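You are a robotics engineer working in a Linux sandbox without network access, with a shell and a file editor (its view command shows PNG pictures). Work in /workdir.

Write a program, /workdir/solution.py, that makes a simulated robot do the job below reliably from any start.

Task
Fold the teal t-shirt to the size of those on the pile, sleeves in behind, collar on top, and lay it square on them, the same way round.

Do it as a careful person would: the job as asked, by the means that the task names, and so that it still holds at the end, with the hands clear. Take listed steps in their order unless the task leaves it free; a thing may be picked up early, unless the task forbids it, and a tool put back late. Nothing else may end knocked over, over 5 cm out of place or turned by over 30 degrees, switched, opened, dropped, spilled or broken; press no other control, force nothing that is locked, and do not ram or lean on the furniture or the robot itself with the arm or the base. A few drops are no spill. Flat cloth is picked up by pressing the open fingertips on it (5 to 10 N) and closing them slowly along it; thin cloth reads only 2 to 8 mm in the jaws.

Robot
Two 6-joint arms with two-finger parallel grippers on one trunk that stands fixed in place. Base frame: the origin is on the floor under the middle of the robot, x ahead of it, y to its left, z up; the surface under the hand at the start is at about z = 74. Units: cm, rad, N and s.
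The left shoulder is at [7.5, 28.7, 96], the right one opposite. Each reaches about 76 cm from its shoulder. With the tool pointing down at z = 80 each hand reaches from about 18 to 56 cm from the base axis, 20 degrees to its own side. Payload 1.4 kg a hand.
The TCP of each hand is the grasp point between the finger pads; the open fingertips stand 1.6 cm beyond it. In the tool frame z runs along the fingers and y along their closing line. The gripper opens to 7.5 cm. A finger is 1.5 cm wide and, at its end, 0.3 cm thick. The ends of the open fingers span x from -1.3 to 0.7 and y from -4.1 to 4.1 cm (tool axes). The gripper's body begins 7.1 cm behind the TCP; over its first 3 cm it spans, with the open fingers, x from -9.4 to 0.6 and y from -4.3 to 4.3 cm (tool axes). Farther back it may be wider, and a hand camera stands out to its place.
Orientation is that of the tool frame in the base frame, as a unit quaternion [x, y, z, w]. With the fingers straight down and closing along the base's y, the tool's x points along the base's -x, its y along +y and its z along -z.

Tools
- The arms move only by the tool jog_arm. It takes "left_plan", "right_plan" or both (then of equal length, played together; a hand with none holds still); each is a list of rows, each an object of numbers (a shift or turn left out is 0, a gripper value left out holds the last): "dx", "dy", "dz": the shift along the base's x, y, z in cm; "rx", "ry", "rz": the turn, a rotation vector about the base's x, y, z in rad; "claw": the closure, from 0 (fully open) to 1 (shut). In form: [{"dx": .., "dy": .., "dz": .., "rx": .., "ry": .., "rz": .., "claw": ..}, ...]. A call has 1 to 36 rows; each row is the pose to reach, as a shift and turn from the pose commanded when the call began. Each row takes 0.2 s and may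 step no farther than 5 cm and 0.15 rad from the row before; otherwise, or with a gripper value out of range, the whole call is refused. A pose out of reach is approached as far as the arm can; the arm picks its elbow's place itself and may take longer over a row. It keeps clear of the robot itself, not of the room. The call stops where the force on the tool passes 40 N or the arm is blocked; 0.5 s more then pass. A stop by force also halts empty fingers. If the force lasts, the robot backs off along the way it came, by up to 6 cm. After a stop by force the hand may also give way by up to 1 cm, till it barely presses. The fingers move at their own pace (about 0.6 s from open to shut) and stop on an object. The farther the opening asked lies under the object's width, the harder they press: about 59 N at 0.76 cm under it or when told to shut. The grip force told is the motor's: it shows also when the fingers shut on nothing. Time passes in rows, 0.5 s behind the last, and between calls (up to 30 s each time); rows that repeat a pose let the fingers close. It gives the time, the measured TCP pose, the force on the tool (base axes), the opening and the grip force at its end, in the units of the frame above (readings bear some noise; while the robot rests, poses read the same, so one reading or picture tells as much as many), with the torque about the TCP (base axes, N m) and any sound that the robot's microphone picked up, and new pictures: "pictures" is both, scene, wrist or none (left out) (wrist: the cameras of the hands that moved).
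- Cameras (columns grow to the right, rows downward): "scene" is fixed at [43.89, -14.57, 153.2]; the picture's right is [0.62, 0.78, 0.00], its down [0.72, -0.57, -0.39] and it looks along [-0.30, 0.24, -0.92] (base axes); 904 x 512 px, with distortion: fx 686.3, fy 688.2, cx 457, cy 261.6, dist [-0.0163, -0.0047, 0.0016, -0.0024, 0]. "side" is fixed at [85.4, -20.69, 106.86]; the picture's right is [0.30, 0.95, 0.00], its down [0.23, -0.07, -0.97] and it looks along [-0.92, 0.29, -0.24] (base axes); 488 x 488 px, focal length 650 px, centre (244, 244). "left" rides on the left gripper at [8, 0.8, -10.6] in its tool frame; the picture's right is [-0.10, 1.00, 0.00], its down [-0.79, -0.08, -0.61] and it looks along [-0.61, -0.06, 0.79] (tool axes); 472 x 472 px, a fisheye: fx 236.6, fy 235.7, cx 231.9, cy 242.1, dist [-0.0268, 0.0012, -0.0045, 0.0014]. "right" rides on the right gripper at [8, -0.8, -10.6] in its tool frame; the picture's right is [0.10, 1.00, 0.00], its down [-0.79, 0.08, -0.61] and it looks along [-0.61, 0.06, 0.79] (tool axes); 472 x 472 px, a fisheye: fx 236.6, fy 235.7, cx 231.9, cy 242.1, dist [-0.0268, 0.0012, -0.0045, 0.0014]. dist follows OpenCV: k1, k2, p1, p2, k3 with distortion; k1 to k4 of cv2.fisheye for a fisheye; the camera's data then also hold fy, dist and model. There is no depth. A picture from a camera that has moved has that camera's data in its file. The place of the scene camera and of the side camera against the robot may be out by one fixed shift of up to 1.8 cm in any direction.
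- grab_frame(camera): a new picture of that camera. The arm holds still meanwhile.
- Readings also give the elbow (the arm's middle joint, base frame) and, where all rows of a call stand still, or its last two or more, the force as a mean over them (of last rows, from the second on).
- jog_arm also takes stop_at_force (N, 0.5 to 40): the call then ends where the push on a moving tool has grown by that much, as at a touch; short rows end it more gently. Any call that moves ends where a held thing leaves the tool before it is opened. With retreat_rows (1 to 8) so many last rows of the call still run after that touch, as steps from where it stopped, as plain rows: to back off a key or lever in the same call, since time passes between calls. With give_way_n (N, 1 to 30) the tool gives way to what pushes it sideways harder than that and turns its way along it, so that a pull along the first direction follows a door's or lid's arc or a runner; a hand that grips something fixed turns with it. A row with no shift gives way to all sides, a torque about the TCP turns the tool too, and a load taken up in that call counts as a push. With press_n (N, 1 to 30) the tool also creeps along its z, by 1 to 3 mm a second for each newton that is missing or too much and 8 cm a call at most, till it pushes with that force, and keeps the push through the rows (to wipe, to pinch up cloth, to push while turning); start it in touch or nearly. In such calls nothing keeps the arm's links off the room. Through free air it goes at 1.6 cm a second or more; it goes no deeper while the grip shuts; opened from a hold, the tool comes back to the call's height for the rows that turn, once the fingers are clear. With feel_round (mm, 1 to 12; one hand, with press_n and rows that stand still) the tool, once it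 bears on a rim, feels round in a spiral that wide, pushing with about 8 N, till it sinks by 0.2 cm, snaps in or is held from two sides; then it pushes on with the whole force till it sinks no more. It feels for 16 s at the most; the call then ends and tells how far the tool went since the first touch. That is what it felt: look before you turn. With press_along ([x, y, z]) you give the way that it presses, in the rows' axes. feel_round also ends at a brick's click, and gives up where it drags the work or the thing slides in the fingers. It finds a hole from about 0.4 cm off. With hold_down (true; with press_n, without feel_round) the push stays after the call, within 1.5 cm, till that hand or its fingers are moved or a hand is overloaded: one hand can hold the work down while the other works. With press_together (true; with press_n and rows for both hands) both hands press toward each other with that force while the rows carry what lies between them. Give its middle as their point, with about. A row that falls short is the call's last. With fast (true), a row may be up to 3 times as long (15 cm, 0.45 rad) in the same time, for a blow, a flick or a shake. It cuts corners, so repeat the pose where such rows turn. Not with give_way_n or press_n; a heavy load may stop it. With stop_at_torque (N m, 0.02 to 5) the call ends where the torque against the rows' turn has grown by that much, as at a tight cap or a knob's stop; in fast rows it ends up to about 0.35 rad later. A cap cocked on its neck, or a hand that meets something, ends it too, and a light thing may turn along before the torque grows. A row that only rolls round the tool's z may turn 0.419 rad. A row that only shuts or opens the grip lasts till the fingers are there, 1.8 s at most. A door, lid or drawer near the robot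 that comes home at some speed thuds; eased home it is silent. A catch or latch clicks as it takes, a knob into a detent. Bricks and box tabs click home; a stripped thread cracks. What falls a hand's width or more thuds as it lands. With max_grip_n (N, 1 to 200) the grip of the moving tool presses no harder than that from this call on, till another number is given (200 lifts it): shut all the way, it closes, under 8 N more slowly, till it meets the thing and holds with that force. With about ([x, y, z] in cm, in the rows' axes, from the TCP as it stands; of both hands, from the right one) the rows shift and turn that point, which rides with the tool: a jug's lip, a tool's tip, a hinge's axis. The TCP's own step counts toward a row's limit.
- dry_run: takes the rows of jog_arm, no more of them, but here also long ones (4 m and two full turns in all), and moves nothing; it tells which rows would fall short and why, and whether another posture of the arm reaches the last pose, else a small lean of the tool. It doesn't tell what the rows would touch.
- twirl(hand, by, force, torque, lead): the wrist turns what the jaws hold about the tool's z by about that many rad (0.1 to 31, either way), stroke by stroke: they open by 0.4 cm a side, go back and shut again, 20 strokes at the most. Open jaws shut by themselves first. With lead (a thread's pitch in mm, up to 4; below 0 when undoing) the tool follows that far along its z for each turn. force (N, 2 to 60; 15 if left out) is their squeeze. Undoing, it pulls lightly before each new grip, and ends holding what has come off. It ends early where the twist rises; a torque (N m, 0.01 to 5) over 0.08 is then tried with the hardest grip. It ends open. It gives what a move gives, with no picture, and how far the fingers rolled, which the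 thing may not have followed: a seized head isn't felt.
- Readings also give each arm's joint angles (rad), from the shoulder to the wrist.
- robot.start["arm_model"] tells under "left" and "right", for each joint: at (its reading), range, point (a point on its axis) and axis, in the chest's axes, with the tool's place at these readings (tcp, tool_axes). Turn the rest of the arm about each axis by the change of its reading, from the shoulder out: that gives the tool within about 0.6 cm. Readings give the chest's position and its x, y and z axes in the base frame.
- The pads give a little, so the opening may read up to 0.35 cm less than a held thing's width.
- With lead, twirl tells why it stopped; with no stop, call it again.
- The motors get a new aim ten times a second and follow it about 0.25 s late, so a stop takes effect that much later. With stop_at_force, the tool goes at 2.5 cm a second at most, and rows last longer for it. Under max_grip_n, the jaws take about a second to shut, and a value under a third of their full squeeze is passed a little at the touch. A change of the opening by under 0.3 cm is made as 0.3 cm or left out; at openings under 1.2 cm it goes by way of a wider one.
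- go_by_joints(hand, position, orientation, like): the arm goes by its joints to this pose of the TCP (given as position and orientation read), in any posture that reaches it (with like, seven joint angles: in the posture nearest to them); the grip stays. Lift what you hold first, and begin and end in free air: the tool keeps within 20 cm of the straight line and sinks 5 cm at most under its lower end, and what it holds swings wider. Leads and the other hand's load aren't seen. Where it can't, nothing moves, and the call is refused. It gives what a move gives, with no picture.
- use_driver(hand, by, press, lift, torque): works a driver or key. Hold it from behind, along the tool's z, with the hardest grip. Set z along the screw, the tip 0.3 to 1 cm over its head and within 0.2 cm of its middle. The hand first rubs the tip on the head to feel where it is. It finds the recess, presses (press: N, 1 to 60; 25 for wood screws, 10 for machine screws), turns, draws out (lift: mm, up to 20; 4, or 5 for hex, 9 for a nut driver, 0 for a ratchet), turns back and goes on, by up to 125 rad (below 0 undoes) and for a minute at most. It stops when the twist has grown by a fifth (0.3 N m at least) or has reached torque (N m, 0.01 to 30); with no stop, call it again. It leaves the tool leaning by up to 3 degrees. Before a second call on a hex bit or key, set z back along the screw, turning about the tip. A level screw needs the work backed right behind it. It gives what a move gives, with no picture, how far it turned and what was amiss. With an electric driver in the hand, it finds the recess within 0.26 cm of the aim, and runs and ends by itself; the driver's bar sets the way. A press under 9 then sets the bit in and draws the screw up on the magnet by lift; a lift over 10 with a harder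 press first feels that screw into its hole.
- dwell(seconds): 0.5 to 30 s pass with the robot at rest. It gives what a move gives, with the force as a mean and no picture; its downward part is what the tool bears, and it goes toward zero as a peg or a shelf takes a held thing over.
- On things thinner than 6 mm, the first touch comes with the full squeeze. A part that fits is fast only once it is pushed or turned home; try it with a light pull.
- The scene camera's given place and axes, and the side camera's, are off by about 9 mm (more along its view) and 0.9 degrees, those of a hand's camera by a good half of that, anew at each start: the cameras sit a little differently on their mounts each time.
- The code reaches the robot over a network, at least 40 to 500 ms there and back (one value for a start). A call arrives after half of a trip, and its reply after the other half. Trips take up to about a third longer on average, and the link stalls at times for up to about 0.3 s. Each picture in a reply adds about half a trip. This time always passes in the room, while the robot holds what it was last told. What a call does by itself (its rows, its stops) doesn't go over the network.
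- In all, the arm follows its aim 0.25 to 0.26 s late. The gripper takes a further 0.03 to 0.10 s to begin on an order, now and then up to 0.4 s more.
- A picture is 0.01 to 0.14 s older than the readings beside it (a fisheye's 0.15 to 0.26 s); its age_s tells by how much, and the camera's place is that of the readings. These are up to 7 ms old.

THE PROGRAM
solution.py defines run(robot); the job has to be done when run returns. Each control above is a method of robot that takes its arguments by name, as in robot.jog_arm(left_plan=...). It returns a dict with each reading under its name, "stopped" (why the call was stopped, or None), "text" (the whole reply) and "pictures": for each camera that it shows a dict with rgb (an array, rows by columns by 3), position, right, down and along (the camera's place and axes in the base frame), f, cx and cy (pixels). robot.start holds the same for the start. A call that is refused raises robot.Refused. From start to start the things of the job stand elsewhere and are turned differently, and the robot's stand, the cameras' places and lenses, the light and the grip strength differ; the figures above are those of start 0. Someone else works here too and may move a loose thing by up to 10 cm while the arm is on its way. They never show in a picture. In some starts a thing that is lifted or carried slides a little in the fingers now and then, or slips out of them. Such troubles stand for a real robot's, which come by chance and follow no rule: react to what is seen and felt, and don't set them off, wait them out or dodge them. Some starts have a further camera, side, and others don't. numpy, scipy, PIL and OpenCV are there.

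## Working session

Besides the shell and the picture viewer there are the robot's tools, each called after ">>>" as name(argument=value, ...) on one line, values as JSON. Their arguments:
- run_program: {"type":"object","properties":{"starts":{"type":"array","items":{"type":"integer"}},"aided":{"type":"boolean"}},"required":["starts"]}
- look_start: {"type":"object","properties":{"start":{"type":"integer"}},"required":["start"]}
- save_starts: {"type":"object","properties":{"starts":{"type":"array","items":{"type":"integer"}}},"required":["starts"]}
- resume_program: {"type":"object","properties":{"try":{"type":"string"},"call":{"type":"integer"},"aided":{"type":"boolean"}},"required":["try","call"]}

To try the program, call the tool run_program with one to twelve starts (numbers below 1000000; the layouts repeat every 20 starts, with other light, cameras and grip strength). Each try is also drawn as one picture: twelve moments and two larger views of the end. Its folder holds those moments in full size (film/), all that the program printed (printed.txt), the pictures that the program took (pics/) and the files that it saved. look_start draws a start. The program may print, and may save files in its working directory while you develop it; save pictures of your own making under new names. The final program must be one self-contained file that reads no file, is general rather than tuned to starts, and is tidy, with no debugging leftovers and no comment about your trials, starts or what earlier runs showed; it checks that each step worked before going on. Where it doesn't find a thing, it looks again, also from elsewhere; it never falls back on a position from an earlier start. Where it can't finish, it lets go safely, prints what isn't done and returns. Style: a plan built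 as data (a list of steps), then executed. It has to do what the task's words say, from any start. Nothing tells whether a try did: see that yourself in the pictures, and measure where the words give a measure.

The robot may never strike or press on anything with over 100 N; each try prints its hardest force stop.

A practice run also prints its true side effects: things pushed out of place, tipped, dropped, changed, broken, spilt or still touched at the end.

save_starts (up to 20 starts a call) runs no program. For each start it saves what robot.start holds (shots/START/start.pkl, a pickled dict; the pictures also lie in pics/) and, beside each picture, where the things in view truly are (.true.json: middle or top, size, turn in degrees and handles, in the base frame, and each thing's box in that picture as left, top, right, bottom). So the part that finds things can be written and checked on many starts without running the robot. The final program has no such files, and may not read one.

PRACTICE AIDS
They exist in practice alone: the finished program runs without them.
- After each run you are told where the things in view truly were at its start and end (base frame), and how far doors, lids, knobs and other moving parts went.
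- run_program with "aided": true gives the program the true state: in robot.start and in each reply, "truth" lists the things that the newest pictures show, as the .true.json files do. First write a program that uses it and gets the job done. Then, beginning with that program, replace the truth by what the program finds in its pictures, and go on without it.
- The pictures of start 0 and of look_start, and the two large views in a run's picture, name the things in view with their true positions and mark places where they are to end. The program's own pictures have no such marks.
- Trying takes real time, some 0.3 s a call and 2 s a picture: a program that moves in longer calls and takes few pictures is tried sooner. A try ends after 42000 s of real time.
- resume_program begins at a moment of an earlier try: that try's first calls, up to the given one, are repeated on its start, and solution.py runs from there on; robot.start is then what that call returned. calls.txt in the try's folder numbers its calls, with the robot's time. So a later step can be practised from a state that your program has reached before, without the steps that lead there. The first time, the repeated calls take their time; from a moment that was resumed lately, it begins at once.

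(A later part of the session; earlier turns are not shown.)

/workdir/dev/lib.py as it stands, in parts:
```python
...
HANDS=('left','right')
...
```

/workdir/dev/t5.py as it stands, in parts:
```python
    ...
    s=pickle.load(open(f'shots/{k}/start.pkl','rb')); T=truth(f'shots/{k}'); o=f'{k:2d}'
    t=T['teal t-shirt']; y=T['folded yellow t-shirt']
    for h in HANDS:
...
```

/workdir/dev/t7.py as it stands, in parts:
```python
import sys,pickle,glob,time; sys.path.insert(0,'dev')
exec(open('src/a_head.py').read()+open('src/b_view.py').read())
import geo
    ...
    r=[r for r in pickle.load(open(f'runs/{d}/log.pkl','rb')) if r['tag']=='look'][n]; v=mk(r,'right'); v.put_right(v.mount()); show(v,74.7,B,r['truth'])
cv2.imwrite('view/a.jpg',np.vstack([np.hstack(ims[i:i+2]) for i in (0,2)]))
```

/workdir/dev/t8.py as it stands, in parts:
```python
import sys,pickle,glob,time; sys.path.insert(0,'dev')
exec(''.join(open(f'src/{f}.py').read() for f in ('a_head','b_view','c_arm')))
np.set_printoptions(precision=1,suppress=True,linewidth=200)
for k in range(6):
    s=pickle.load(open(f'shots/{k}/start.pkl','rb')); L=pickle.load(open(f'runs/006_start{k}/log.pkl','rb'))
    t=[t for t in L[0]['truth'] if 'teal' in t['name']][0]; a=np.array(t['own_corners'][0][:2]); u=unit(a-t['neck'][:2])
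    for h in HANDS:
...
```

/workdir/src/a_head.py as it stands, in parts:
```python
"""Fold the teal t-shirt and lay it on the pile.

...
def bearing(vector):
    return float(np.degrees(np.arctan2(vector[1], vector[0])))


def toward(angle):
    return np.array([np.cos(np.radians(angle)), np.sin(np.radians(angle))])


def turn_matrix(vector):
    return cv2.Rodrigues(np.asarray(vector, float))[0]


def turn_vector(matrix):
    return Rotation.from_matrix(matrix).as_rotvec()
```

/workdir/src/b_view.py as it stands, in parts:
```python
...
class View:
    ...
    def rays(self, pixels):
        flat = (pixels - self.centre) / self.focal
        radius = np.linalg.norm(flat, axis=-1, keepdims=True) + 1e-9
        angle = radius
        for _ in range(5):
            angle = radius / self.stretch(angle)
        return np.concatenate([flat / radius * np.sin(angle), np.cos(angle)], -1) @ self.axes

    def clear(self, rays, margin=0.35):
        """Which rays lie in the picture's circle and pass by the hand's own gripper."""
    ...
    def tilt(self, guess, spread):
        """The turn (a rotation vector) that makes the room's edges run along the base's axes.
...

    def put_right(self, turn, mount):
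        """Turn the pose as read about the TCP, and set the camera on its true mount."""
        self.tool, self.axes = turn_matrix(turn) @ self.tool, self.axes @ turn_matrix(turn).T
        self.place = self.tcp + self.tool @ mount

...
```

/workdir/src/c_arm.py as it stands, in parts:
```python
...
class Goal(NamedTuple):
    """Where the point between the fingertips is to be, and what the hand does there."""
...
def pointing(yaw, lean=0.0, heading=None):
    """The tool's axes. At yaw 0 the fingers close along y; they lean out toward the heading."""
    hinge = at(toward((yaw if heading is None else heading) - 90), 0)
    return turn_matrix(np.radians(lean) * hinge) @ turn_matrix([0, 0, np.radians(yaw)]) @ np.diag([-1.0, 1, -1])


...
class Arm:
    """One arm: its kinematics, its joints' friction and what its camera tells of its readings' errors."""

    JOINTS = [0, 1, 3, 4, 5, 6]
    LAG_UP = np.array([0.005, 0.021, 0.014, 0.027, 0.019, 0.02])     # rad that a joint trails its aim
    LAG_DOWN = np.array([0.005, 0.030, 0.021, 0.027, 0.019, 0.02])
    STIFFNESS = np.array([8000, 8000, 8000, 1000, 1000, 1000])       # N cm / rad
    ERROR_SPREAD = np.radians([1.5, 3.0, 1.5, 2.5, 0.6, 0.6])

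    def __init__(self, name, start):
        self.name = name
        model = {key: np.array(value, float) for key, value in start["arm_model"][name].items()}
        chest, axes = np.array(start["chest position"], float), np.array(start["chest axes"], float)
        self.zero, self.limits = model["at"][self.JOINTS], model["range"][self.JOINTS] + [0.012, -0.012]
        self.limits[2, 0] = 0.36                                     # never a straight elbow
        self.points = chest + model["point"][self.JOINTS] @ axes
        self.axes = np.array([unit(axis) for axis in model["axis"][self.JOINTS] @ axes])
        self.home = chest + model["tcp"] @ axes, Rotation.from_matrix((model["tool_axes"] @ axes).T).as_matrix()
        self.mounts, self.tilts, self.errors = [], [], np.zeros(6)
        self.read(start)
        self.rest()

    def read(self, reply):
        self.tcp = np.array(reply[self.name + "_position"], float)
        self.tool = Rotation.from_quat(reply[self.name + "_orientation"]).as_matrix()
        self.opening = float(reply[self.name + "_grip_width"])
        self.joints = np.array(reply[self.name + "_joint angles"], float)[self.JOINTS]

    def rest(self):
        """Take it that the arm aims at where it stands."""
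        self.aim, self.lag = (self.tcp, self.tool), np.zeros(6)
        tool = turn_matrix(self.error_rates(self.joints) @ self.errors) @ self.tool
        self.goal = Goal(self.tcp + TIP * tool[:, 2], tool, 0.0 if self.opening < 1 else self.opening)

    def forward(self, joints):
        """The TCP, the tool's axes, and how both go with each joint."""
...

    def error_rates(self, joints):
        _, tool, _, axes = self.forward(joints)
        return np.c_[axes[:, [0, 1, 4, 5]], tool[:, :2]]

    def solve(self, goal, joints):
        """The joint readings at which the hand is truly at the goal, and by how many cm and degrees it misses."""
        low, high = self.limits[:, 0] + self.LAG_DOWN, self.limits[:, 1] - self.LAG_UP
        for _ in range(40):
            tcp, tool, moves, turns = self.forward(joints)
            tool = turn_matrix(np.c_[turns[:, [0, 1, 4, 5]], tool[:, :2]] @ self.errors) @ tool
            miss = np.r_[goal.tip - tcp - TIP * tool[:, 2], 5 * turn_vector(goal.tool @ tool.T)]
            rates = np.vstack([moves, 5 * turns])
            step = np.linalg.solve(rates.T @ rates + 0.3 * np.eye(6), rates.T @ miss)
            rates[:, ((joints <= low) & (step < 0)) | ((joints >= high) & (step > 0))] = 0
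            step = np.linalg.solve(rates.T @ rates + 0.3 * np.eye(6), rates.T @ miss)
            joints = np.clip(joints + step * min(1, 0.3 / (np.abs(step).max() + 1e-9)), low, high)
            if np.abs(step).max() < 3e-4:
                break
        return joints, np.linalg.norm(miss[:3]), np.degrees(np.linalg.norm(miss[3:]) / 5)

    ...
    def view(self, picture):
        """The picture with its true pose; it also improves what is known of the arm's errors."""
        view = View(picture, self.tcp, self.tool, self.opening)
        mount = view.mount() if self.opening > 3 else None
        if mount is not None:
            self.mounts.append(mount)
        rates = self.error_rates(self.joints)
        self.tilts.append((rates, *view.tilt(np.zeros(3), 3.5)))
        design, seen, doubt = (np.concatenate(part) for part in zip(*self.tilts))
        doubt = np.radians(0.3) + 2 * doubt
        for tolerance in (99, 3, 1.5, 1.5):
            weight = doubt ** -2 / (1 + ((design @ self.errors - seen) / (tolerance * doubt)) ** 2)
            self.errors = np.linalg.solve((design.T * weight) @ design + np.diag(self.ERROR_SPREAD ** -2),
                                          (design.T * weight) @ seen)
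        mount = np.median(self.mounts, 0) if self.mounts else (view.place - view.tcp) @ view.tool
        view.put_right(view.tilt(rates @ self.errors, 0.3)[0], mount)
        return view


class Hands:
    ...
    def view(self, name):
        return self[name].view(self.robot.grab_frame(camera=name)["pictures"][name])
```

```bash
cd /workdir && cat > dev/t9.py <<'E'
import sys,pickle,glob,time; sys.path.insert(0,'dev')
exec(''.join(open(f'src/{f}.py').read() for f in ('a_head','b_view','c_arm')))
from scipy.optimize import least_squares
from scipy.ndimage import map_coordinates, distance_transform_edt as edt
np.set_printoptions(precision=1,suppress=True,linewidth=200)
items=[]
def edge_rays(v,f,centre,z,rad):
    big=cv2.resize(v.rgb,None,fx=3,fy=3,interpolation=cv2.INTER_LINEAR); M=cv2.morphologyEx(np.uint8(f(big)>1),cv2.MORPH_OPEN,np.ones((7,7)))
    out=[]
    for c in cv2.findContours(M,0,1)[0]:
        if len(c)<150: continue
        r=v.rays((c[::4,0]-1)/3.); P=v.place+r*((z-v.place[2])/r[:,2:3])
        ok=v.clear(r,0.5)&(r[:,2]<-0.45)&(np.linalg.norm(P[:,:2]-centre,axis=1)<rad)
        if ok.sum()>20: out.append(r[ok])
    return np.vstack(out) if out else np.zeros((0,3))
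for k in range(6):
    s=pickle.load(open(f'shots/{k}/start.pkl','rb')); L=pickle.load(open(f'runs/006_start{k}/log.pkl','rb'))
    T={t['name']:t for r in L for t in r['truth']}; t=T['teal t-shirt']; y=T['folded yellow t-shirt']
    fr=[(np.array(t['neck'][:2]),bearing(np.array(t['own_corners'][0][:2])-t['neck'][:2])),(np.array(y['centre'][:2]),y['yaw'])]
    for h in HANDS:
        A=Arm(h,s); P=[(s,s['pictures'][h])]
        for i,r in enumerate(L):
            if r['tag']=='pose' and h in r['pictures']: P.append((r,[x for x in L[i+1:i+3] if x['tag']=='snap' and h in x['pictures']][0]['pictures'][h]))
        for r,p in P: A.read(r); A.view(p)
        for r,p in P:
            A.read(r); v=A.view(p); A.tilts.pop()
            items.append(dict(k=k,h=h,A=A,q=A.joints,v=v,fr=fr,rays=[edge_rays(v,tealness,t['centre'][:2],74.8,26),edge_rays(v,yellowness,fr[1][0],77,17)],d=np.zeros(3),e=turn_vector(v.tool@A.tool.T)))
def pts(it,j,d):
    c=it['v'].place+d; r=it['rays'][j]; P=(c+r*(((74.8,77.0)[j]-c[2])/r[:,2:3]))[:,:2]-it['fr'][j][0]; u=toward(it['fr'][j][1])
    return np.c_[P@u,P@[-u[1],u[0]]]
for rep in range(4):
    F=[]
    for j in (0,1):
        H=np.zeros((500,700),np.float32)
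        for it in items:
            if it['v'].tcp[2]>90:
                P=np.round((pts(it,j,it['d'])+[20,25])*10).astype(int); P=P[(P>=0).all(1)&(P<[700,500]).all(1)]; np.add.at(H,(P[:,1],P[:,0]),1)
        F.append(cv2.GaussianBlur(H,(0,0),(9,5,3,2.5)[rep])); F[-1]=np.sqrt(F[-1]/F[-1].max())
    from scipy.optimize import minimize
    for it in items:
        def cost(d):
            return -sum(map_coordinates(F[j],((pts(it,j,d)+[20,25])*10).T[::-1],order=1).sum() for j in (0,1) if len(it['rays'][j]))+d@d*0.5
        it['d']=minimize(cost,it['d'],method='Powell',options=dict(xtol=1e-2,ftol=1e-4)).x
pickle.dump([{k:v for k,v in it.items() if k not in('A','v')}|dict(tcp=it['v'].tcp,err=it['A'].errors) for it in items],open('view/cal.pkl','wb'))
for it in items:
    if it['k'] in (0,3,5): print(it['k'],it['h'][0],it['v'].tcp.round(),'e',np.degrees(it['e']),'d',it['d'],[len(r) for r in it['rays']])
cv2.imwrite('view/a.jpg',np.hstack(F)*255)
E
time python dev/t9.py
```

```text
0 l [ 25.  10. 101.] e [1.1 0.5 3. ] d [-0.2 -0.1  0. ] [359, 144]
0 l [32. 36. 96.] e [-1.   1.2  3.2] d [-0.1 -0.3  0.4] [170, 0]
0 l [ 34.  10. 101.] e [-0.4  1.4  2.6] d [-0.3  0.1 -0.1] [453, 103]
0 l [42. 20. 84.] e [0.3 1.4 3.1] d [ 0.  -0.2  0.2] [278, 0]
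0 l [53. 19. 84.] e [0.2 1.8 2.8] d [-0.4 -0.4 -0.2] [301, 0]
0 l [41. 19. 82.] e [0.3 1.4 3.2] d [-0.2 -0.   0.1] [299, 0]
0 l [32. 36. 94.] e [-1.2  1.1  2.8] d [-0.2 -0.5  0.5] [162, 0]
0 l [ 30. -14.  85.] e [0.6 1.4 3.1] d [ 0.7  0.5 -0.7] [314, 114]
0 l [32. 36. 95.] e [-0.7  1.   3.3] d [-0.2 -0.1  0.8] [162, 0]
0 r [ 31. -12.  96.] e [-1.4  4.  -0.4] d [ 0.4 -0.7  0.1] [401, 272]
0 r [ 33.  -7. 101.] e [-2.2  3.8 -0.4] d [ 0.2 -1.1 -0.5] [431, 240]
0 r [ 36. -32. 100.] e [ 1.2  4.2 -0.1] d [-0.1  0.4  0.1] [290, 295]
0 r [ 30. -17.  84.] e [-1.4  4.5 -0.7] d [ 0.3 -0.9  0.1] [251, 157]
0 r [ 59. -12.  84.] e [-1.2  4.9 -0.3] d [-4.  -0.6 -2.7] [171, 0]
0 r [ 40. -12.  82.] e [-1.2  4.6 -0.5] d [-0.  -0.6 -0.4] [292, 0]
0 r [ 34.  -6. 100.] e [-2.1  3.7 -0.3] d [ 0.1 -1.2 -0.6] [449, 191]
0 r [ 43. -15.  85.] e [-0.7  4.2 -0.5] d [-0.  -0.7  0.4] [430, 507]
0 r [36. -9. 83.] e [-1.5  3.9 -0.7] d [ 0.3 -1.2 -0. ] [516, 385]
0 r [ 30. -36.  86.] e [ 1.6  4.7 -0.8] d [ 0.5 -0.  -0.6] [42, 381]
0 r [ 36. -32. 100.] e [ 1.4  4.3 -0.2] d [-0.1  0.4  0.2] [300, 296]
3 l [36. 18. 96.] e [ 3.5  3.2 -0.1] d [0.3 0.6 0.3] [395, 75]
3 l [32. 36. 95.] e [1.2 4.5 0.6] d [-0.1 -0.6  0.1] [187, 0]
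3 l [ 34.  10. 101.] e [4.5 2.6 0.3] d [ 0.5  1.  -0.3] [438, 106]
3 l [42. 20. 84.] e [ 3.3  3.1 -0.1] d [0.4 0.2 0.1] [318, 0]
3 l [53. 19. 84.] e [ 3.   2.9 -0.1] d [-0.  -0.1 -0.2] [345, 0]
3 l [41. 19. 82.] e [ 3.3  3.1 -0.2] d [ 0.1  0.4 -0.2] [297, 0]
3 l [33. 36. 95.] e [ 0.9  4.3 -0.1] d [ 0.  -0.7  0.2] [214, 0]
3 l [ 31. -14.  85.] e [5.  0.1 0.7] d [ 1.8  1.7 -0.9] [293, 67]
3 l [32. 36. 95.] e [1.1 4.3 0.3] d [ 0.2 -0.6  0.2] [176, 0]
3 r [ 30. -15.  99.] e [-1.4  3.6  0.7] d [ 0.3 -1.   0.2] [340, 142]
3 r [ 33.  -6. 101.] e [-3.   3.   0.6] d [ 0.1 -1.1 -0.5] [408, 201]
3 r [ 36. -32. 100.] e [0.6 4.1 0.4] d [-0.3  0.1 -0. ] [298, 253]
3 r [ 30. -17.  84.] e [-2.5  3.5  0.5] d [ 0.4 -1.   0.2] [180, 115]
3 r [ 59. -12.  84.] e [-1.9  4.3  0.8] d [-2.7 -0.1 -2.8] [253, 0]
3 r [ 39. -12.  82.] e [-2.1  3.7  0.9] d [ 0.1 -0.7 -0.1] [348, 174]
3 r [ 34.  -6. 100.] e [-2.9  3.2  0.9] d [ 0.2 -1.2 -0.6] [418, 166]
3 r [ 43. -15.  84.] e [-1.5  4.2  0.6] d [ 0.2 -0.8  0.4] [194, 479]
3 r [36. -9. 83.] e [-2.2  3.5  0.7] d [ 0.5 -1.2 -0.1] [412, 293]
3 r [ 30. -36.  86.] e [ 0.3  4.2 -0.1] d [ 0.3  0.8 -1.3] [0, 325]
3 r [ 36. -32. 100.] e [0.6 4.  1.5] d [-0.2  0.4  0.2] [310, 246]
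5 l [32. 28. 96.] e [-1.  -3.3 -1.4] d [ 0.  -0.2  0.3] [440, 107]
5 l [32. 36. 95.] e [-0.1 -3.5 -0.7] d [-0.1  0.1  0.6] [293, 0]
5 l [ 34.  10. 101.] e [-1.7 -2.5 -1.6] d [-0.4 -0.6  0.5] [494, 279]
5 l [42. 19. 84.] e [-1.7 -2.8 -1. ] d [-0.  -1.   0.4] [537, 0]
5 l [53. 19. 84.] e [-1.  -4.1 -1.5] d [ 0.  -0.9  0.2] [347, 0]
5 l [40. 19. 82.] e [-1.9 -2.9 -1.6] d [-0.2 -0.7  0.3] [550, 0]
5 l [32. 36. 94.] e [-0.3 -3.8 -1.8] d [ 0.1 -0.1  0.6] [305, 0]
5 l [ 30. -13.  84.] e [-2.2 -1.6 -1.5] d [-0.5 -0.4  0.1] [249, 401]
5 l [32. 36. 95.] e [ 0.  -3.9 -1. ] d [0.1 0.1 0.8] [266, 0]
5 r [27. -5. 99.] e [ 1.6 -2.1 -0.2] d [-0.3  1.   0.1] [364, 267]
5 r [33. -6. 99.] e [ 1.3 -2.  -0.2] d [-0.5  1.1  0.2] [391, 214]
5 r [ 36. -32. 100.] e [-0.1 -3.  -0.3] d [0.1 0.  0.8] [170, 375]
5 r [ 30. -17.  84.] e [ 1.8 -1.9 -0.6] d [-0.2  0.5  0.4] [138, 601]
5 r [ 59. -12.  84.] e [ 1.  -3.2 -0.1] d [0.7 1.2 1.7] [108, 0]
5 r [ 39. -14.  82.] e [ 0.5 -1.9 -0.5] d [-3.9 -1.4 -1.1] [124, 376]
5 r [34. -8. 99.] e [ 1.2 -2.1 -0.1] d [-0.3  1.1  0.3] [394, 183]
5 r [ 43. -17.  84.] e [ 0.8 -2.4 -0.1] d [-0.3  0.4  0.4] [334, 350]
5 r [ 36. -11.  82.] e [ 0.9 -2.4 -0. ] d [0.1 0.6 0. ] [358, 484]
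5 r [ 30. -38.  85.] e [ 0.2 -2.8 -0.9] d [ 1.2  0.9 -0.6] [0, 311]
5 r [ 36. -35.  99.] e [-0.1 -2.7  0.1] d [ 0.  -0.3  0.7] [171, 363][ WARN:0@20.871] global loadsave.cpp:1063 imwrite_ Unsupported depth image for selected encoder is fallbacked to CV_8U.

real	0m21.045s
user	0m22.634s
sys	0m1.442s
```

```bash
cd /workdir && cat > dev/t10.py <<'E'
import sys,pickle,glob,time; sys.path.insert(0,'dev')
exec(''.join(open(f'src/{f}.py').read() for f in ('a_head','b_view','c_arm')))
from scipy.optimize import least_squares
np.set_printoptions(precision=1,suppress=True,linewidth=200)
I=pickle.load(open('view/cal.pkl','rb'))
for k in range(6):
    s=pickle.load(open(f'shots/{k}/start.pkl','rb'))
    for h in HANDS:
        A=Arm(h,s); its=[i for i in I if i['k']==k and i['h']==h]; J=[A.forward(i['q']) for i in its]
        def res(x,full=False):
            o=[np.r_[(j[2]@np.radians(x[:6])+x[6:9]-i['d'])/0.25,(j[3]@x[:6]+j[1]@x[9:12]-np.degrees(i['e']))/0.4] for i,j in zip(its,J)]
            return np.array(o) if full else np.r_[np.ravel(o),x[:6]/3,x[6:9]/3,x[9:]/0.5]
        r=least_squares(res,np.zeros(12),loss='soft_l1'); R=res(r.x,True)
        print(k,h[0],'dq',r.x[:6],'t',r.x[6:9],'m',r.x[9:],'median res',np.median(np.abs(R[:,:3]),0)*2.5,'mm; max',np.abs(R[:,:3]).max(0)*2.5, ' err at start pose',J[0][2]@np.radians(r.x[:6])+r.x[6:9])
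E
python dev/t10.py
```

```text
0 l dq [-0.3  0.7 -1.8  2.5 -0.2  2.6] t [ 0.1 -0.2 -0.3] m [-0.1 -0.2 -0.2] median res [0.8 1.8 1.9] mm; max [6.2 4.8 6. ]  err at start pose [-0.1 -0.1  0.3]
0 r dq [-0.1  1.2 -2.3  5.8 -0.8  0.5] t [ 1.4 -0.3 -0.5] m [-0.1 -0.4 -0. ] median res [0.8 0.9 2.3] mm; max [36.9  4.4 17.5]  err at start pose [ 0.1 -0.8  0.1]
1 l dq [-0.2  2.4 -4.1  0.2  1.6  0.7] t [-1.8 -0.3  0.4] m [ 0.1  0.2 -0.2] median res [0.7 1.5 3. ] mm; max [5.1 6.8 4.3]  err at start pose [-0.  -0.7  0.6]
1 r dq [ 0.4 -0.  -0.3  0.6  2.2  0.5] t [0.  0.5 0.1] m [-0.1 -0.3  0. ] median res [0.8 1.1 2.4] mm; max [18.9 32.6  7.3]  err at start pose [0.  0.1 0.2]
2 l dq [-0.5  0.7 -1.5  0.8  0.3 -2.1] t [-0.4 -0.9 -0.1] m [-0.4 -0.4 -0. ] median res [0.7 2.  0.9] mm; max [13.   5.3 13.3]  err at start pose [ 0.1 -0.7  0.2]
2 r dq [ 1.  -0.3  0.8  2.1  0.5  0.8] t [ 1.4 -0.3  0.1] m [ 0.7 -0.5  0.1] median res [1.  2.6 3. ] mm; max [12.6 23.8 16. ]  err at start pose [ 0.1 -0.5  0. ]
3 l dq [-0.   0.   0.4  4.   1.8 -0.3] t [ 1.9 -0.8  0.1] m [-0.3 -0.1 -0.1] median res [1.6 2.1 1.4] mm; max [3.4 5.3 5.3]  err at start pose [0.3 0.4 0.1]
3 r dq [ 0.4  0.  -0.8  5.1  0.  -0.3] t [ 1.7 -0.1 -0.6] m [-0.2 -0.1  0. ] median res [1.2 1.7 2.4] mm; max [26.2  7.  21.9]  err at start pose [ 0.  -0.8  0. ]
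4 l dq [-0.3 -0.   0.5  3.4 -0.6 -4.4] t [ 1.5 -0.8 -0. ] m [-0.4 -0.7 -0. ] median res [1.4 2.8 0.6] mm; max [4.4 3.8 6.8]  err at start pose [ 0.4  0.7 -0. ]
4 r dq [ 0.5  0.8 -1.6  1.5  1.5  0. ] t [-0.1  0.2 -0.3] m [0.3 0.6 0.1] median res [0.5 2.1 1.8] mm; max [ 5.7 19.4 12.9]  err at start pose [-0.   0.1 -0. ]
5 l dq [-0.3  0.4 -0.4 -3.1 -0.6 -1.8] t [-1.5 -0.2  0.5] m [-0.2 -0.2 -0. ] median res [1.  2.  2.1] mm; max [2.  9.7 4.2]  err at start pose [-0.  -0.2  0.3]
5 r dq [ 0.2 -0.1  0.4 -2.6 -0.1  0.3] t [-0.9  0.   0.4] m [ 0.2 -0.3  0.1] median res [2.3 2.7 1.9] mm; max [37.1 20.8 13.3]  err at start pose [-0.3  0.9  0.2]
```

```bash
cd /workdir && python - <<'E'
s=open('src/c_arm.py').read()
s=s.replace("    ERROR_SPREAD = np.radians([1.5, 3.0, 1.5, 2.5, 0.6, 0.6])\n","    OFF_JOINTS = [0, 3, 4, 5]                                        # whose readings may be off\n    ERROR_SPREAD = np.radians([0.4, 3.0, 1.5, 2.5, 0.5, 0.5])        # of these, and of the camera's tilt\n")
s=s.replace("""        self.mounts, self.tilts, self.errors = [], [], np.zeros(6)
        self.read(start)
""","""        self.mounts, self.tilts, self.errors = [], [], np.zeros(6)
        self.offsets, self.shift = np.zeros(6), np.zeros(3)
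        self.ahead = self.solve(Goal(at(self.points[0] + [30, 0, 0], TABLE + 10), pointing(0), 0), self.zero)[0]
        self.read(start)
""")
s=s.replace("""        tool = turn_matrix(self.error_rates(self.joints) @ self.errors) @ self.tool
        self.goal = Goal(self.tcp + TIP * tool[:, 2], tool, 0.0 if self.opening < 1 else self.opening)
""","""        self.goal = Goal(*self.truly(self.joints)[:2], 0.0 if self.opening < 1 else self.opening)
""")
s=s.replace('''    def error_rates(self, joints):
        _, tool, _, axes = self.forward(joints)
        return np.c_[axes[:, [0, 1, 4, 5]], tool[:, :2]]
''','''    def truly(self, joints):
        """As forward, but for the fingertips and with the readings' errors put right."""
        tcp, tool, moves, turns = self.forward(joints + self.offsets)
        return tcp + TIP * tool[:, 2] + self.shift, tool, moves, turns
''')
s=s.replace('''            tcp, tool, moves, turns = self.forward(joints)
            tool = turn_matrix(np.c_[turns[:, [0, 1, 4, 5]], tool[:, :2]] @ self.errors) @ tool
            miss = np.r_[goal.tip - tcp - TIP * tool[:, 2], 5 * turn_vector(goal.tool @ tool.T)]
''','''            tip, tool, moves, turns = self.truly(joints)
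            miss = np.r_[goal.tip - tip, 5 * turn_vector(goal.tool @ tool.T)]
''')
s=s.replace('''        rates = self.error_rates(self.joints)
''','''        tcp, tool, _, turns = self.forward(self.joints)
        rates = np.c_[turns[:, self.OFF_JOINTS], tool[:, :2]]
''')
s=s.replace('''        mount = np.median(self.mounts, 0) if self.mounts else (view.place - view.tcp) @ view.tool
        view.put_right(view.tilt(rates @ self.errors, 0.3)[0], mount)
''','''        self.offsets[self.OFF_JOINTS] = self.errors[:4]
        # With the hand straight ahead and pointing down, the TCP is where it is read.
        self.shift = self.forward(self.ahead)[0] - self.forward(self.ahead + self.offsets)[0]
        mount = np.median(self.mounts, 0) if self.mounts else (view.place - view.tcp) @ view.tool
        view.put_right(self.forward(self.joints + self.offsets)[0] + self.shift - tcp,
                       view.tilt(rates @ self.errors, 0.3)[0], mount)
''')
open('src/c_arm.py','w').write(s)
s=open('src/b_view.py').read()
s=s.replace('''    def put_right(self, turn, mount):
        """Turn the pose as read about the TCP, and set the camera on its true mount."""
''','''    def put_right(self, shift, turn, mount):
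        """Shift and turn the tool's pose as read, and set the camera on its true mount."""
        self.tcp = self.tcp + shift
''')
open('src/b_view.py','w').write(s)
E
python dev/t9.py 2>/dev/null | awk '{print}' | cut -c1-100 | head -64 > /dev/null; python - <<'E'
import pickle,numpy as np
np.set_printoptions(precision=1,suppress=True,linewidth=200)
I=pickle.load(open('/workdir/view/cal.pkl','rb'))
for k in range(6):
    for h in ('left','right'):
        D=np.array([i['d'] for i in I if i['k']==k and i['h']==h and len(i['rays'][0])+len(i['rays'][1])>270 and i['tcp'][0]<55]); print(k,h[0],'mean',D.mean(0),'sd',D.std(0),'max',np.abs(D).max(0), [i['d'] for i in I if i['k']==k and i['h']==h and i['tcp'][0]>55])
E
```

```text
0 l mean [ 0.  -0.5 -0. ] sd [0.3 0.3 0.2] max [0.5 0.9 0.5] []
0 r mean [0.1 0.1 0.1] sd [0.2 0.2 0.3] max [0.7 0.4 0.6] [array([-4. ,  0. , -2.1])]
1 l mean [-0.1 -0.4  0.2] sd [0.2 0.3 0.3] max [0.4 0.7 0.6] []
1 r mean [-0.1  0.1  0.2] sd [0.1 0.2 0.2] max [0.3 0.5 0.5] [array([-0.4,  0.6,  0.8])]
2 l mean [ 0.  -0.4  0.1] sd [0.2 0.2 0.1] max [0.3 0.7 0.2] []
2 r mean [-0.  -0.2  0.1] sd [0.6 0.7 0.7] max [1.5 2.  1.7] [array([-0.4,  0.8, -0.2])]
3 l mean [ 0.  -0.2  0.1] sd [0.1 0.3 0.2] max [0.3 0.7 0.3] []
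3 r mean [ 0.  -0.   0.1] sd [0.2 0.3 0.4] max [0.3 0.6 1.1] [array([-2.8,  0.3, -2.2])]
4 l mean [ 0.2 -0.2 -0.2] sd [0.4 0.1 0.3] max [0.6 0.3 0.6] []
4 r mean [-0.1  0.1  0. ] sd [0.2 0.2 0.2] max [0.4 0.4 0.4] [array([-1. ,  2.2, -1.6])]
5 l mean [ 0.  -0.1  0.2] sd [0.1 0.4 0.3] max [0.3 0.7 0.5] []
5 r mean [-0.3 -0.  -0. ] sd [1.2 0.7 0.5] max [3.8 1.9 1.2] [array([0.8, 0.8, 1.3])]
```

```bash
cd /workdir; ls; ls src dev runs | head -100; cat src/a_head.py; cat src/b_view.py
```

```text
__pycache__
dev
pics
runs
shots
solution.py
src
start0
view
dev:
e1.py
e2.py
e3.py
e4.py
fit1.py
fit2.py
geo.py
kin.py
lib.py
looks.py
manh.py
mont.py
notes.py
o1.py
o2.py
ov.py
r1.py
t1.py
t10.py
t2.py
t3.py
t4.py
t5.py
t6.py
t7.py
t8.py
t9.py
tile.py

runs:
002_start1
003_start18
004_start16
004_start18
005_start118
005_start138
005_start158
005_start178
005_start18
005_start198
005_start218
005_start238
005_start38
005_start58
005_start78
005_start98
006_start0
006_start1
006_start2
006_start3
006_start4
006_start5
006_start6
006_start7

src:
a_head.py
b_view.py
c_arm.py
"""Fold the teal t-shirt and lay it on the pile.

Lengths are in cm in the robot's base frame, angles in degrees unless noted.
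"""
from typing import NamedTuple

import cv2
import numpy as np
from scipy.spatial.transform import Rotation

HANDS = ("left", "right")
TABLE = 74.0                # height of the table top
OPEN = 7.5                  # widest opening of a gripper
TIP = 1.6                   # the fingertips stand this far beyond the TCP


class Trouble(Exception):
    """A step did not work."""


def unit(vector):
    return np.asarray(vector, float) / np.linalg.norm(vector)


def at(xy, z):
    return np.array([xy[0], xy[1], z], float)


def bearing(vector):
    return float(np.degrees(np.arctan2(vector[1], vector[0])))


def toward(angle):
    return np.array([np.cos(np.radians(angle)), np.sin(np.radians(angle))])


def turn_matrix(vector):
    return cv2.Rodrigues(np.asarray(vector, float))[0]


def turn_vector(matrix):
    return Rotation.from_matrix(matrix).as_rotvec()


# ------------------------------------------------------------------ cameras

MAP_ORIGIN = np.array([8.0, -66.0])     # the table as a picture from above:
MAP_SIZE = (300, 460)                   # columns run along x, rows along y
MAP_SCALE = 4.0                         # pixels per cm
MAP_XY = MAP_ORIGIN + np.stack(np.meshgrid(*map(np.arange, MAP_SIZE)), -1) / MAP_SCALE


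def tealness(rgb):
    """Over 1 on the teal shirt."""
    red, green, blue = np.moveaxis(rgb.astype(np.float32), -1, 0)
    return np.where(blue < 1.35 * green + 5, (green - red) / (green + red + 30) / 0.085, 0)


def yellowness(rgb):
    """Over 1 on the top shirt of the pile and on its print."""
    red, green, blue = np.moveaxis(rgb.astype(np.float32), -1, 0)
    warm = (red + green) / 2
    return np.where(red > 0.9 * green, (warm - blue) / (warm + blue + 40) / 0.27, 0)


class View:
    """A picture of a hand's fisheye camera, with the tool's pose as it was read."""

    def __init__(self, picture, tcp, tool, opening):
        self.rgb = np.asarray(picture["rgb"])
        self.focal = np.array([picture["f"], picture.get("fy", picture["f"])])
        self.centre = np.array([picture["cx"], picture["cy"]])
        self.dist = np.asarray(picture["dist"], float)
        self.axes = np.array([picture[name] for name in ("right", "down", "along")], float)
        self.place = np.array(picture["position"], float)
        self.tcp, self.tool, self.opening = tcp, tool, opening
        self.edges, self.lengths = self.room_edges()

    def stretch(self, angle):
        return 1 + sum(k * angle ** (2 * i + 2) for i, k in enumerate(self.dist[:4]))

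    def pixels(self, points):
        local = (points - self.place) @ self.axes.T
        radius = np.hypot(local[..., 0], local[..., 1]) + 1e-9
        angle = np.minimum(np.arctan2(radius, local[..., 2]), 1.4)
        return self.centre + self.focal * local[..., :2] * (angle * self.stretch(angle) / radius)[..., None]

    def rays(self, pixels):
        flat = (pixels - self.centre) / self.focal
        radius = np.linalg.norm(flat, axis=-1, keepdims=True) + 1e-9
        angle = radius
        for _ in range(5):
            angle = radius / self.stretch(angle)
        return np.concatenate([flat / radius * np.sin(angle), np.cos(angle)], -1) @ self.axes

    def clear(self, rays, margin=0.35):
        """Which rays lie in the picture's circle and pass by the hand's own gripper."""
        local, eye = rays @ self.tool, (self.place - self.tcp) @ self.tool
        reach = eye[0] / np.maximum(-local[..., 0], 1e-3)
        side, depth = np.abs(eye[1] + reach * local[..., 1]), eye[2] + reach * local[..., 2]
        shut = (OPEN - self.opening) / 2
        outer = np.interp(depth, [-9.0, -8.8, -6.5, -4.8, -0.5, 2.3], [1.8, 4.2, 6.6, 6.6, 4.9, 4.2])
        inner = np.interp(depth, [-5.9, -5.7, 0.0, 2.3], [-9.0, 2.5, 3.4, 3.9])
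        hidden = ((depth < 2.3 + margin) & (side > inner - shut - margin)
                  & (side < outer - shut * (depth > -6.5) + margin))
        return ~hidden & (rays @ self.axes[2] > np.cos(1.06))

    def fingertip(self, guess):
        """The pixel of the dark finger's point near a guessed pixel."""
        column, row = np.round(guess).astype(int)
        patch = cv2.GaussianBlur(self.rgb[row - 26:row + 40, column - 26:column + 27, 1], (0, 0), 0.6)
        patch = cv2.resize(patch, None, fx=3, fy=3, interpolation=cv2.INTER_CUBIC).astype(float)
        dark, light = np.percentile(patch[-30:], 15), np.percentile(patch[:90], 30)
        count, labels = cv2.connectedComponents((patch <= dark + 0.4 * abs(light - dark)).astype(np.uint8))
        rows, columns = np.nonzero(labels == 1 + np.bincount(labels[-1], minlength=count)[1:].argmax())
        point = [columns[rows < rows.min() + 6].mean(), rows.min()]
        return np.array([column - 26, row - 26]) + (np.array(point) - 1) / 3

    def mount(self):
        """The camera's place in the tool frame, from where it sees the open fingertips; or None."""
        half = self.opening / 2 + 0.15
        tips = self.tcp + np.array([[0.65, -half, TIP], [0.65, half, TIP]]) @ self.tool.T
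        rays = self.rays(np.array([self.fingertip(guess) for guess in self.pixels(tips)]))
        across = [np.eye(3) - np.outer(ray, ray) for ray in rays]
        place = np.linalg.solve(across[0] + across[1], across[0] @ tips[0] + across[1] @ tips[1])
        if np.linalg.norm(across[0] @ (tips[0] - place)) > 0.09 or np.linalg.norm(place - self.place) > 2.2:
            return None
        return (place - self.tcp) @ self.tool

    def room_edges(self):
        """Rays to both ends of the straight edges that belong to neither gripper nor shirts."""
        grey = cv2.GaussianBlur(cv2.cvtColor(self.rgb, cv2.COLOR_RGB2GRAY).astype(np.float32), (0, 0), 0.9)
        found = cv2.createLineSegmentDetector(cv2.LSD_REFINE_STD, 1.0).detect(np.uint8(np.sqrt(grey * 255)))[0]
        ends = np.zeros((0, 2, 2)) if found is None else found.reshape(-1, 2, 2).astype(float)
        length = np.linalg.norm(ends[:, 0] - ends[:, 1], axis=1)
        middle = ends.mean(1)
        cloth = cv2.dilate(np.uint8(tealness(cv2.blur(self.rgb, (5, 5))) > 2), np.ones((15, 15)))
        column, row = np.clip(middle.astype(int), 0, np.array(grey.shape[::-1]) - 1).T
        keep = (length > 9) & self.clear(self.rays(middle), 1.2) & (cloth[row, column] == 0)
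        return self.rays(ends[keep]), length[keep]

    def tilt(self, guess, spread):
        """The turn (a rotation vector) that makes the room's edges run along the base's axes.

        It is sought within about `spread` degrees of the guess. Also gives how well it is known.
        """
        normals = np.cross(self.edges[:, 0], self.edges[:, 1])
        normals /= np.linalg.norm(normals, axis=1, keepdims=True)
        middles = self.edges.sum(1) / np.linalg.norm(self.edges.sum(1), axis=1, keepdims=True)
        lever = np.sqrt(np.maximum(1 - middles ** 2, 0.05))
        noise = (np.radians(0.25) + 0.25 / self.lengths)[:, None]
        prior = np.radians(spread) ** -2

        steps = np.radians(spread) * np.linspace(-2.1, 2.1, 13)
        trials = np.stack(np.meshgrid(steps, steps, steps), -1).reshape(-1, 3)
        miss = np.abs(normals @ Rotation.from_rotvec(guess + trials).as_matrix().transpose(0, 2, 1)) / lever
        votes = np.exp(-(miss.min(2) / (noise[:, 0] + np.radians(0.8))) ** 2) @ self.lengths
        turn = guess + trials[np.argmax((votes + 1) * (1 - 0.02 * prior * (trials ** 2).sum(1)))]

        for slack in np.radians([1.0, 0.7, 0.5, 0.3, 0.15, 0, 0, 0]):
            turned = normals @ turn_matrix(turn).T
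            miss = turned / lever
            weight = (noise + slack) ** -2 / (1 + (miss / (1.5 * (noise + slack))) ** 2) ** 2
            weight *= np.abs(miss) == np.abs(miss).min(1, keepdims=True)
            hessian, slope = prior * np.eye(3), prior * (turn - guess)
            for axis in range(3):
                rate = np.cross(turned, np.eye(3)[axis]) / lever[:, [axis]]
                hessian += (rate * weight[:, [axis]]).T @ rate
                slope += rate.T @ (weight[:, axis] * miss[:, axis])
            turn = turn - np.linalg.solve(hessian, slope)
        return turn, np.sqrt(np.diag(np.linalg.inv(hessian)))

    def put_right(self, shift, turn, mount):
        """Shift and turn the tool's pose as read, and set the camera on its true mount."""
        self.tcp = self.tcp + shift
        self.tool, self.axes = turn_matrix(turn) @ self.tool, self.axes @ turn_matrix(turn).T
        self.place = self.tcp + self.tool @ mount

    def from_above(self, height):
        """The map's colours as if all lay at this height, and which of its pixels are in sight."""
        points = np.dstack([MAP_XY, np.full(MAP_XY.shape[:2], height)])
        pixels = self.pixels(points).astype(np.float32)
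        rays = (points - self.place) / np.linalg.norm(points - self.place, axis=-1, keepdims=True)
        inside = (pixels > 1).all(-1) & (pixels < np.array(self.rgb.shape[1::-1]) - 2).all(-1)
        colours = cv2.remap(self.rgb, pixels[..., 0], pixels[..., 1], cv2.INTER_LINEAR)
        return colours, inside & self.clear(rays)
```

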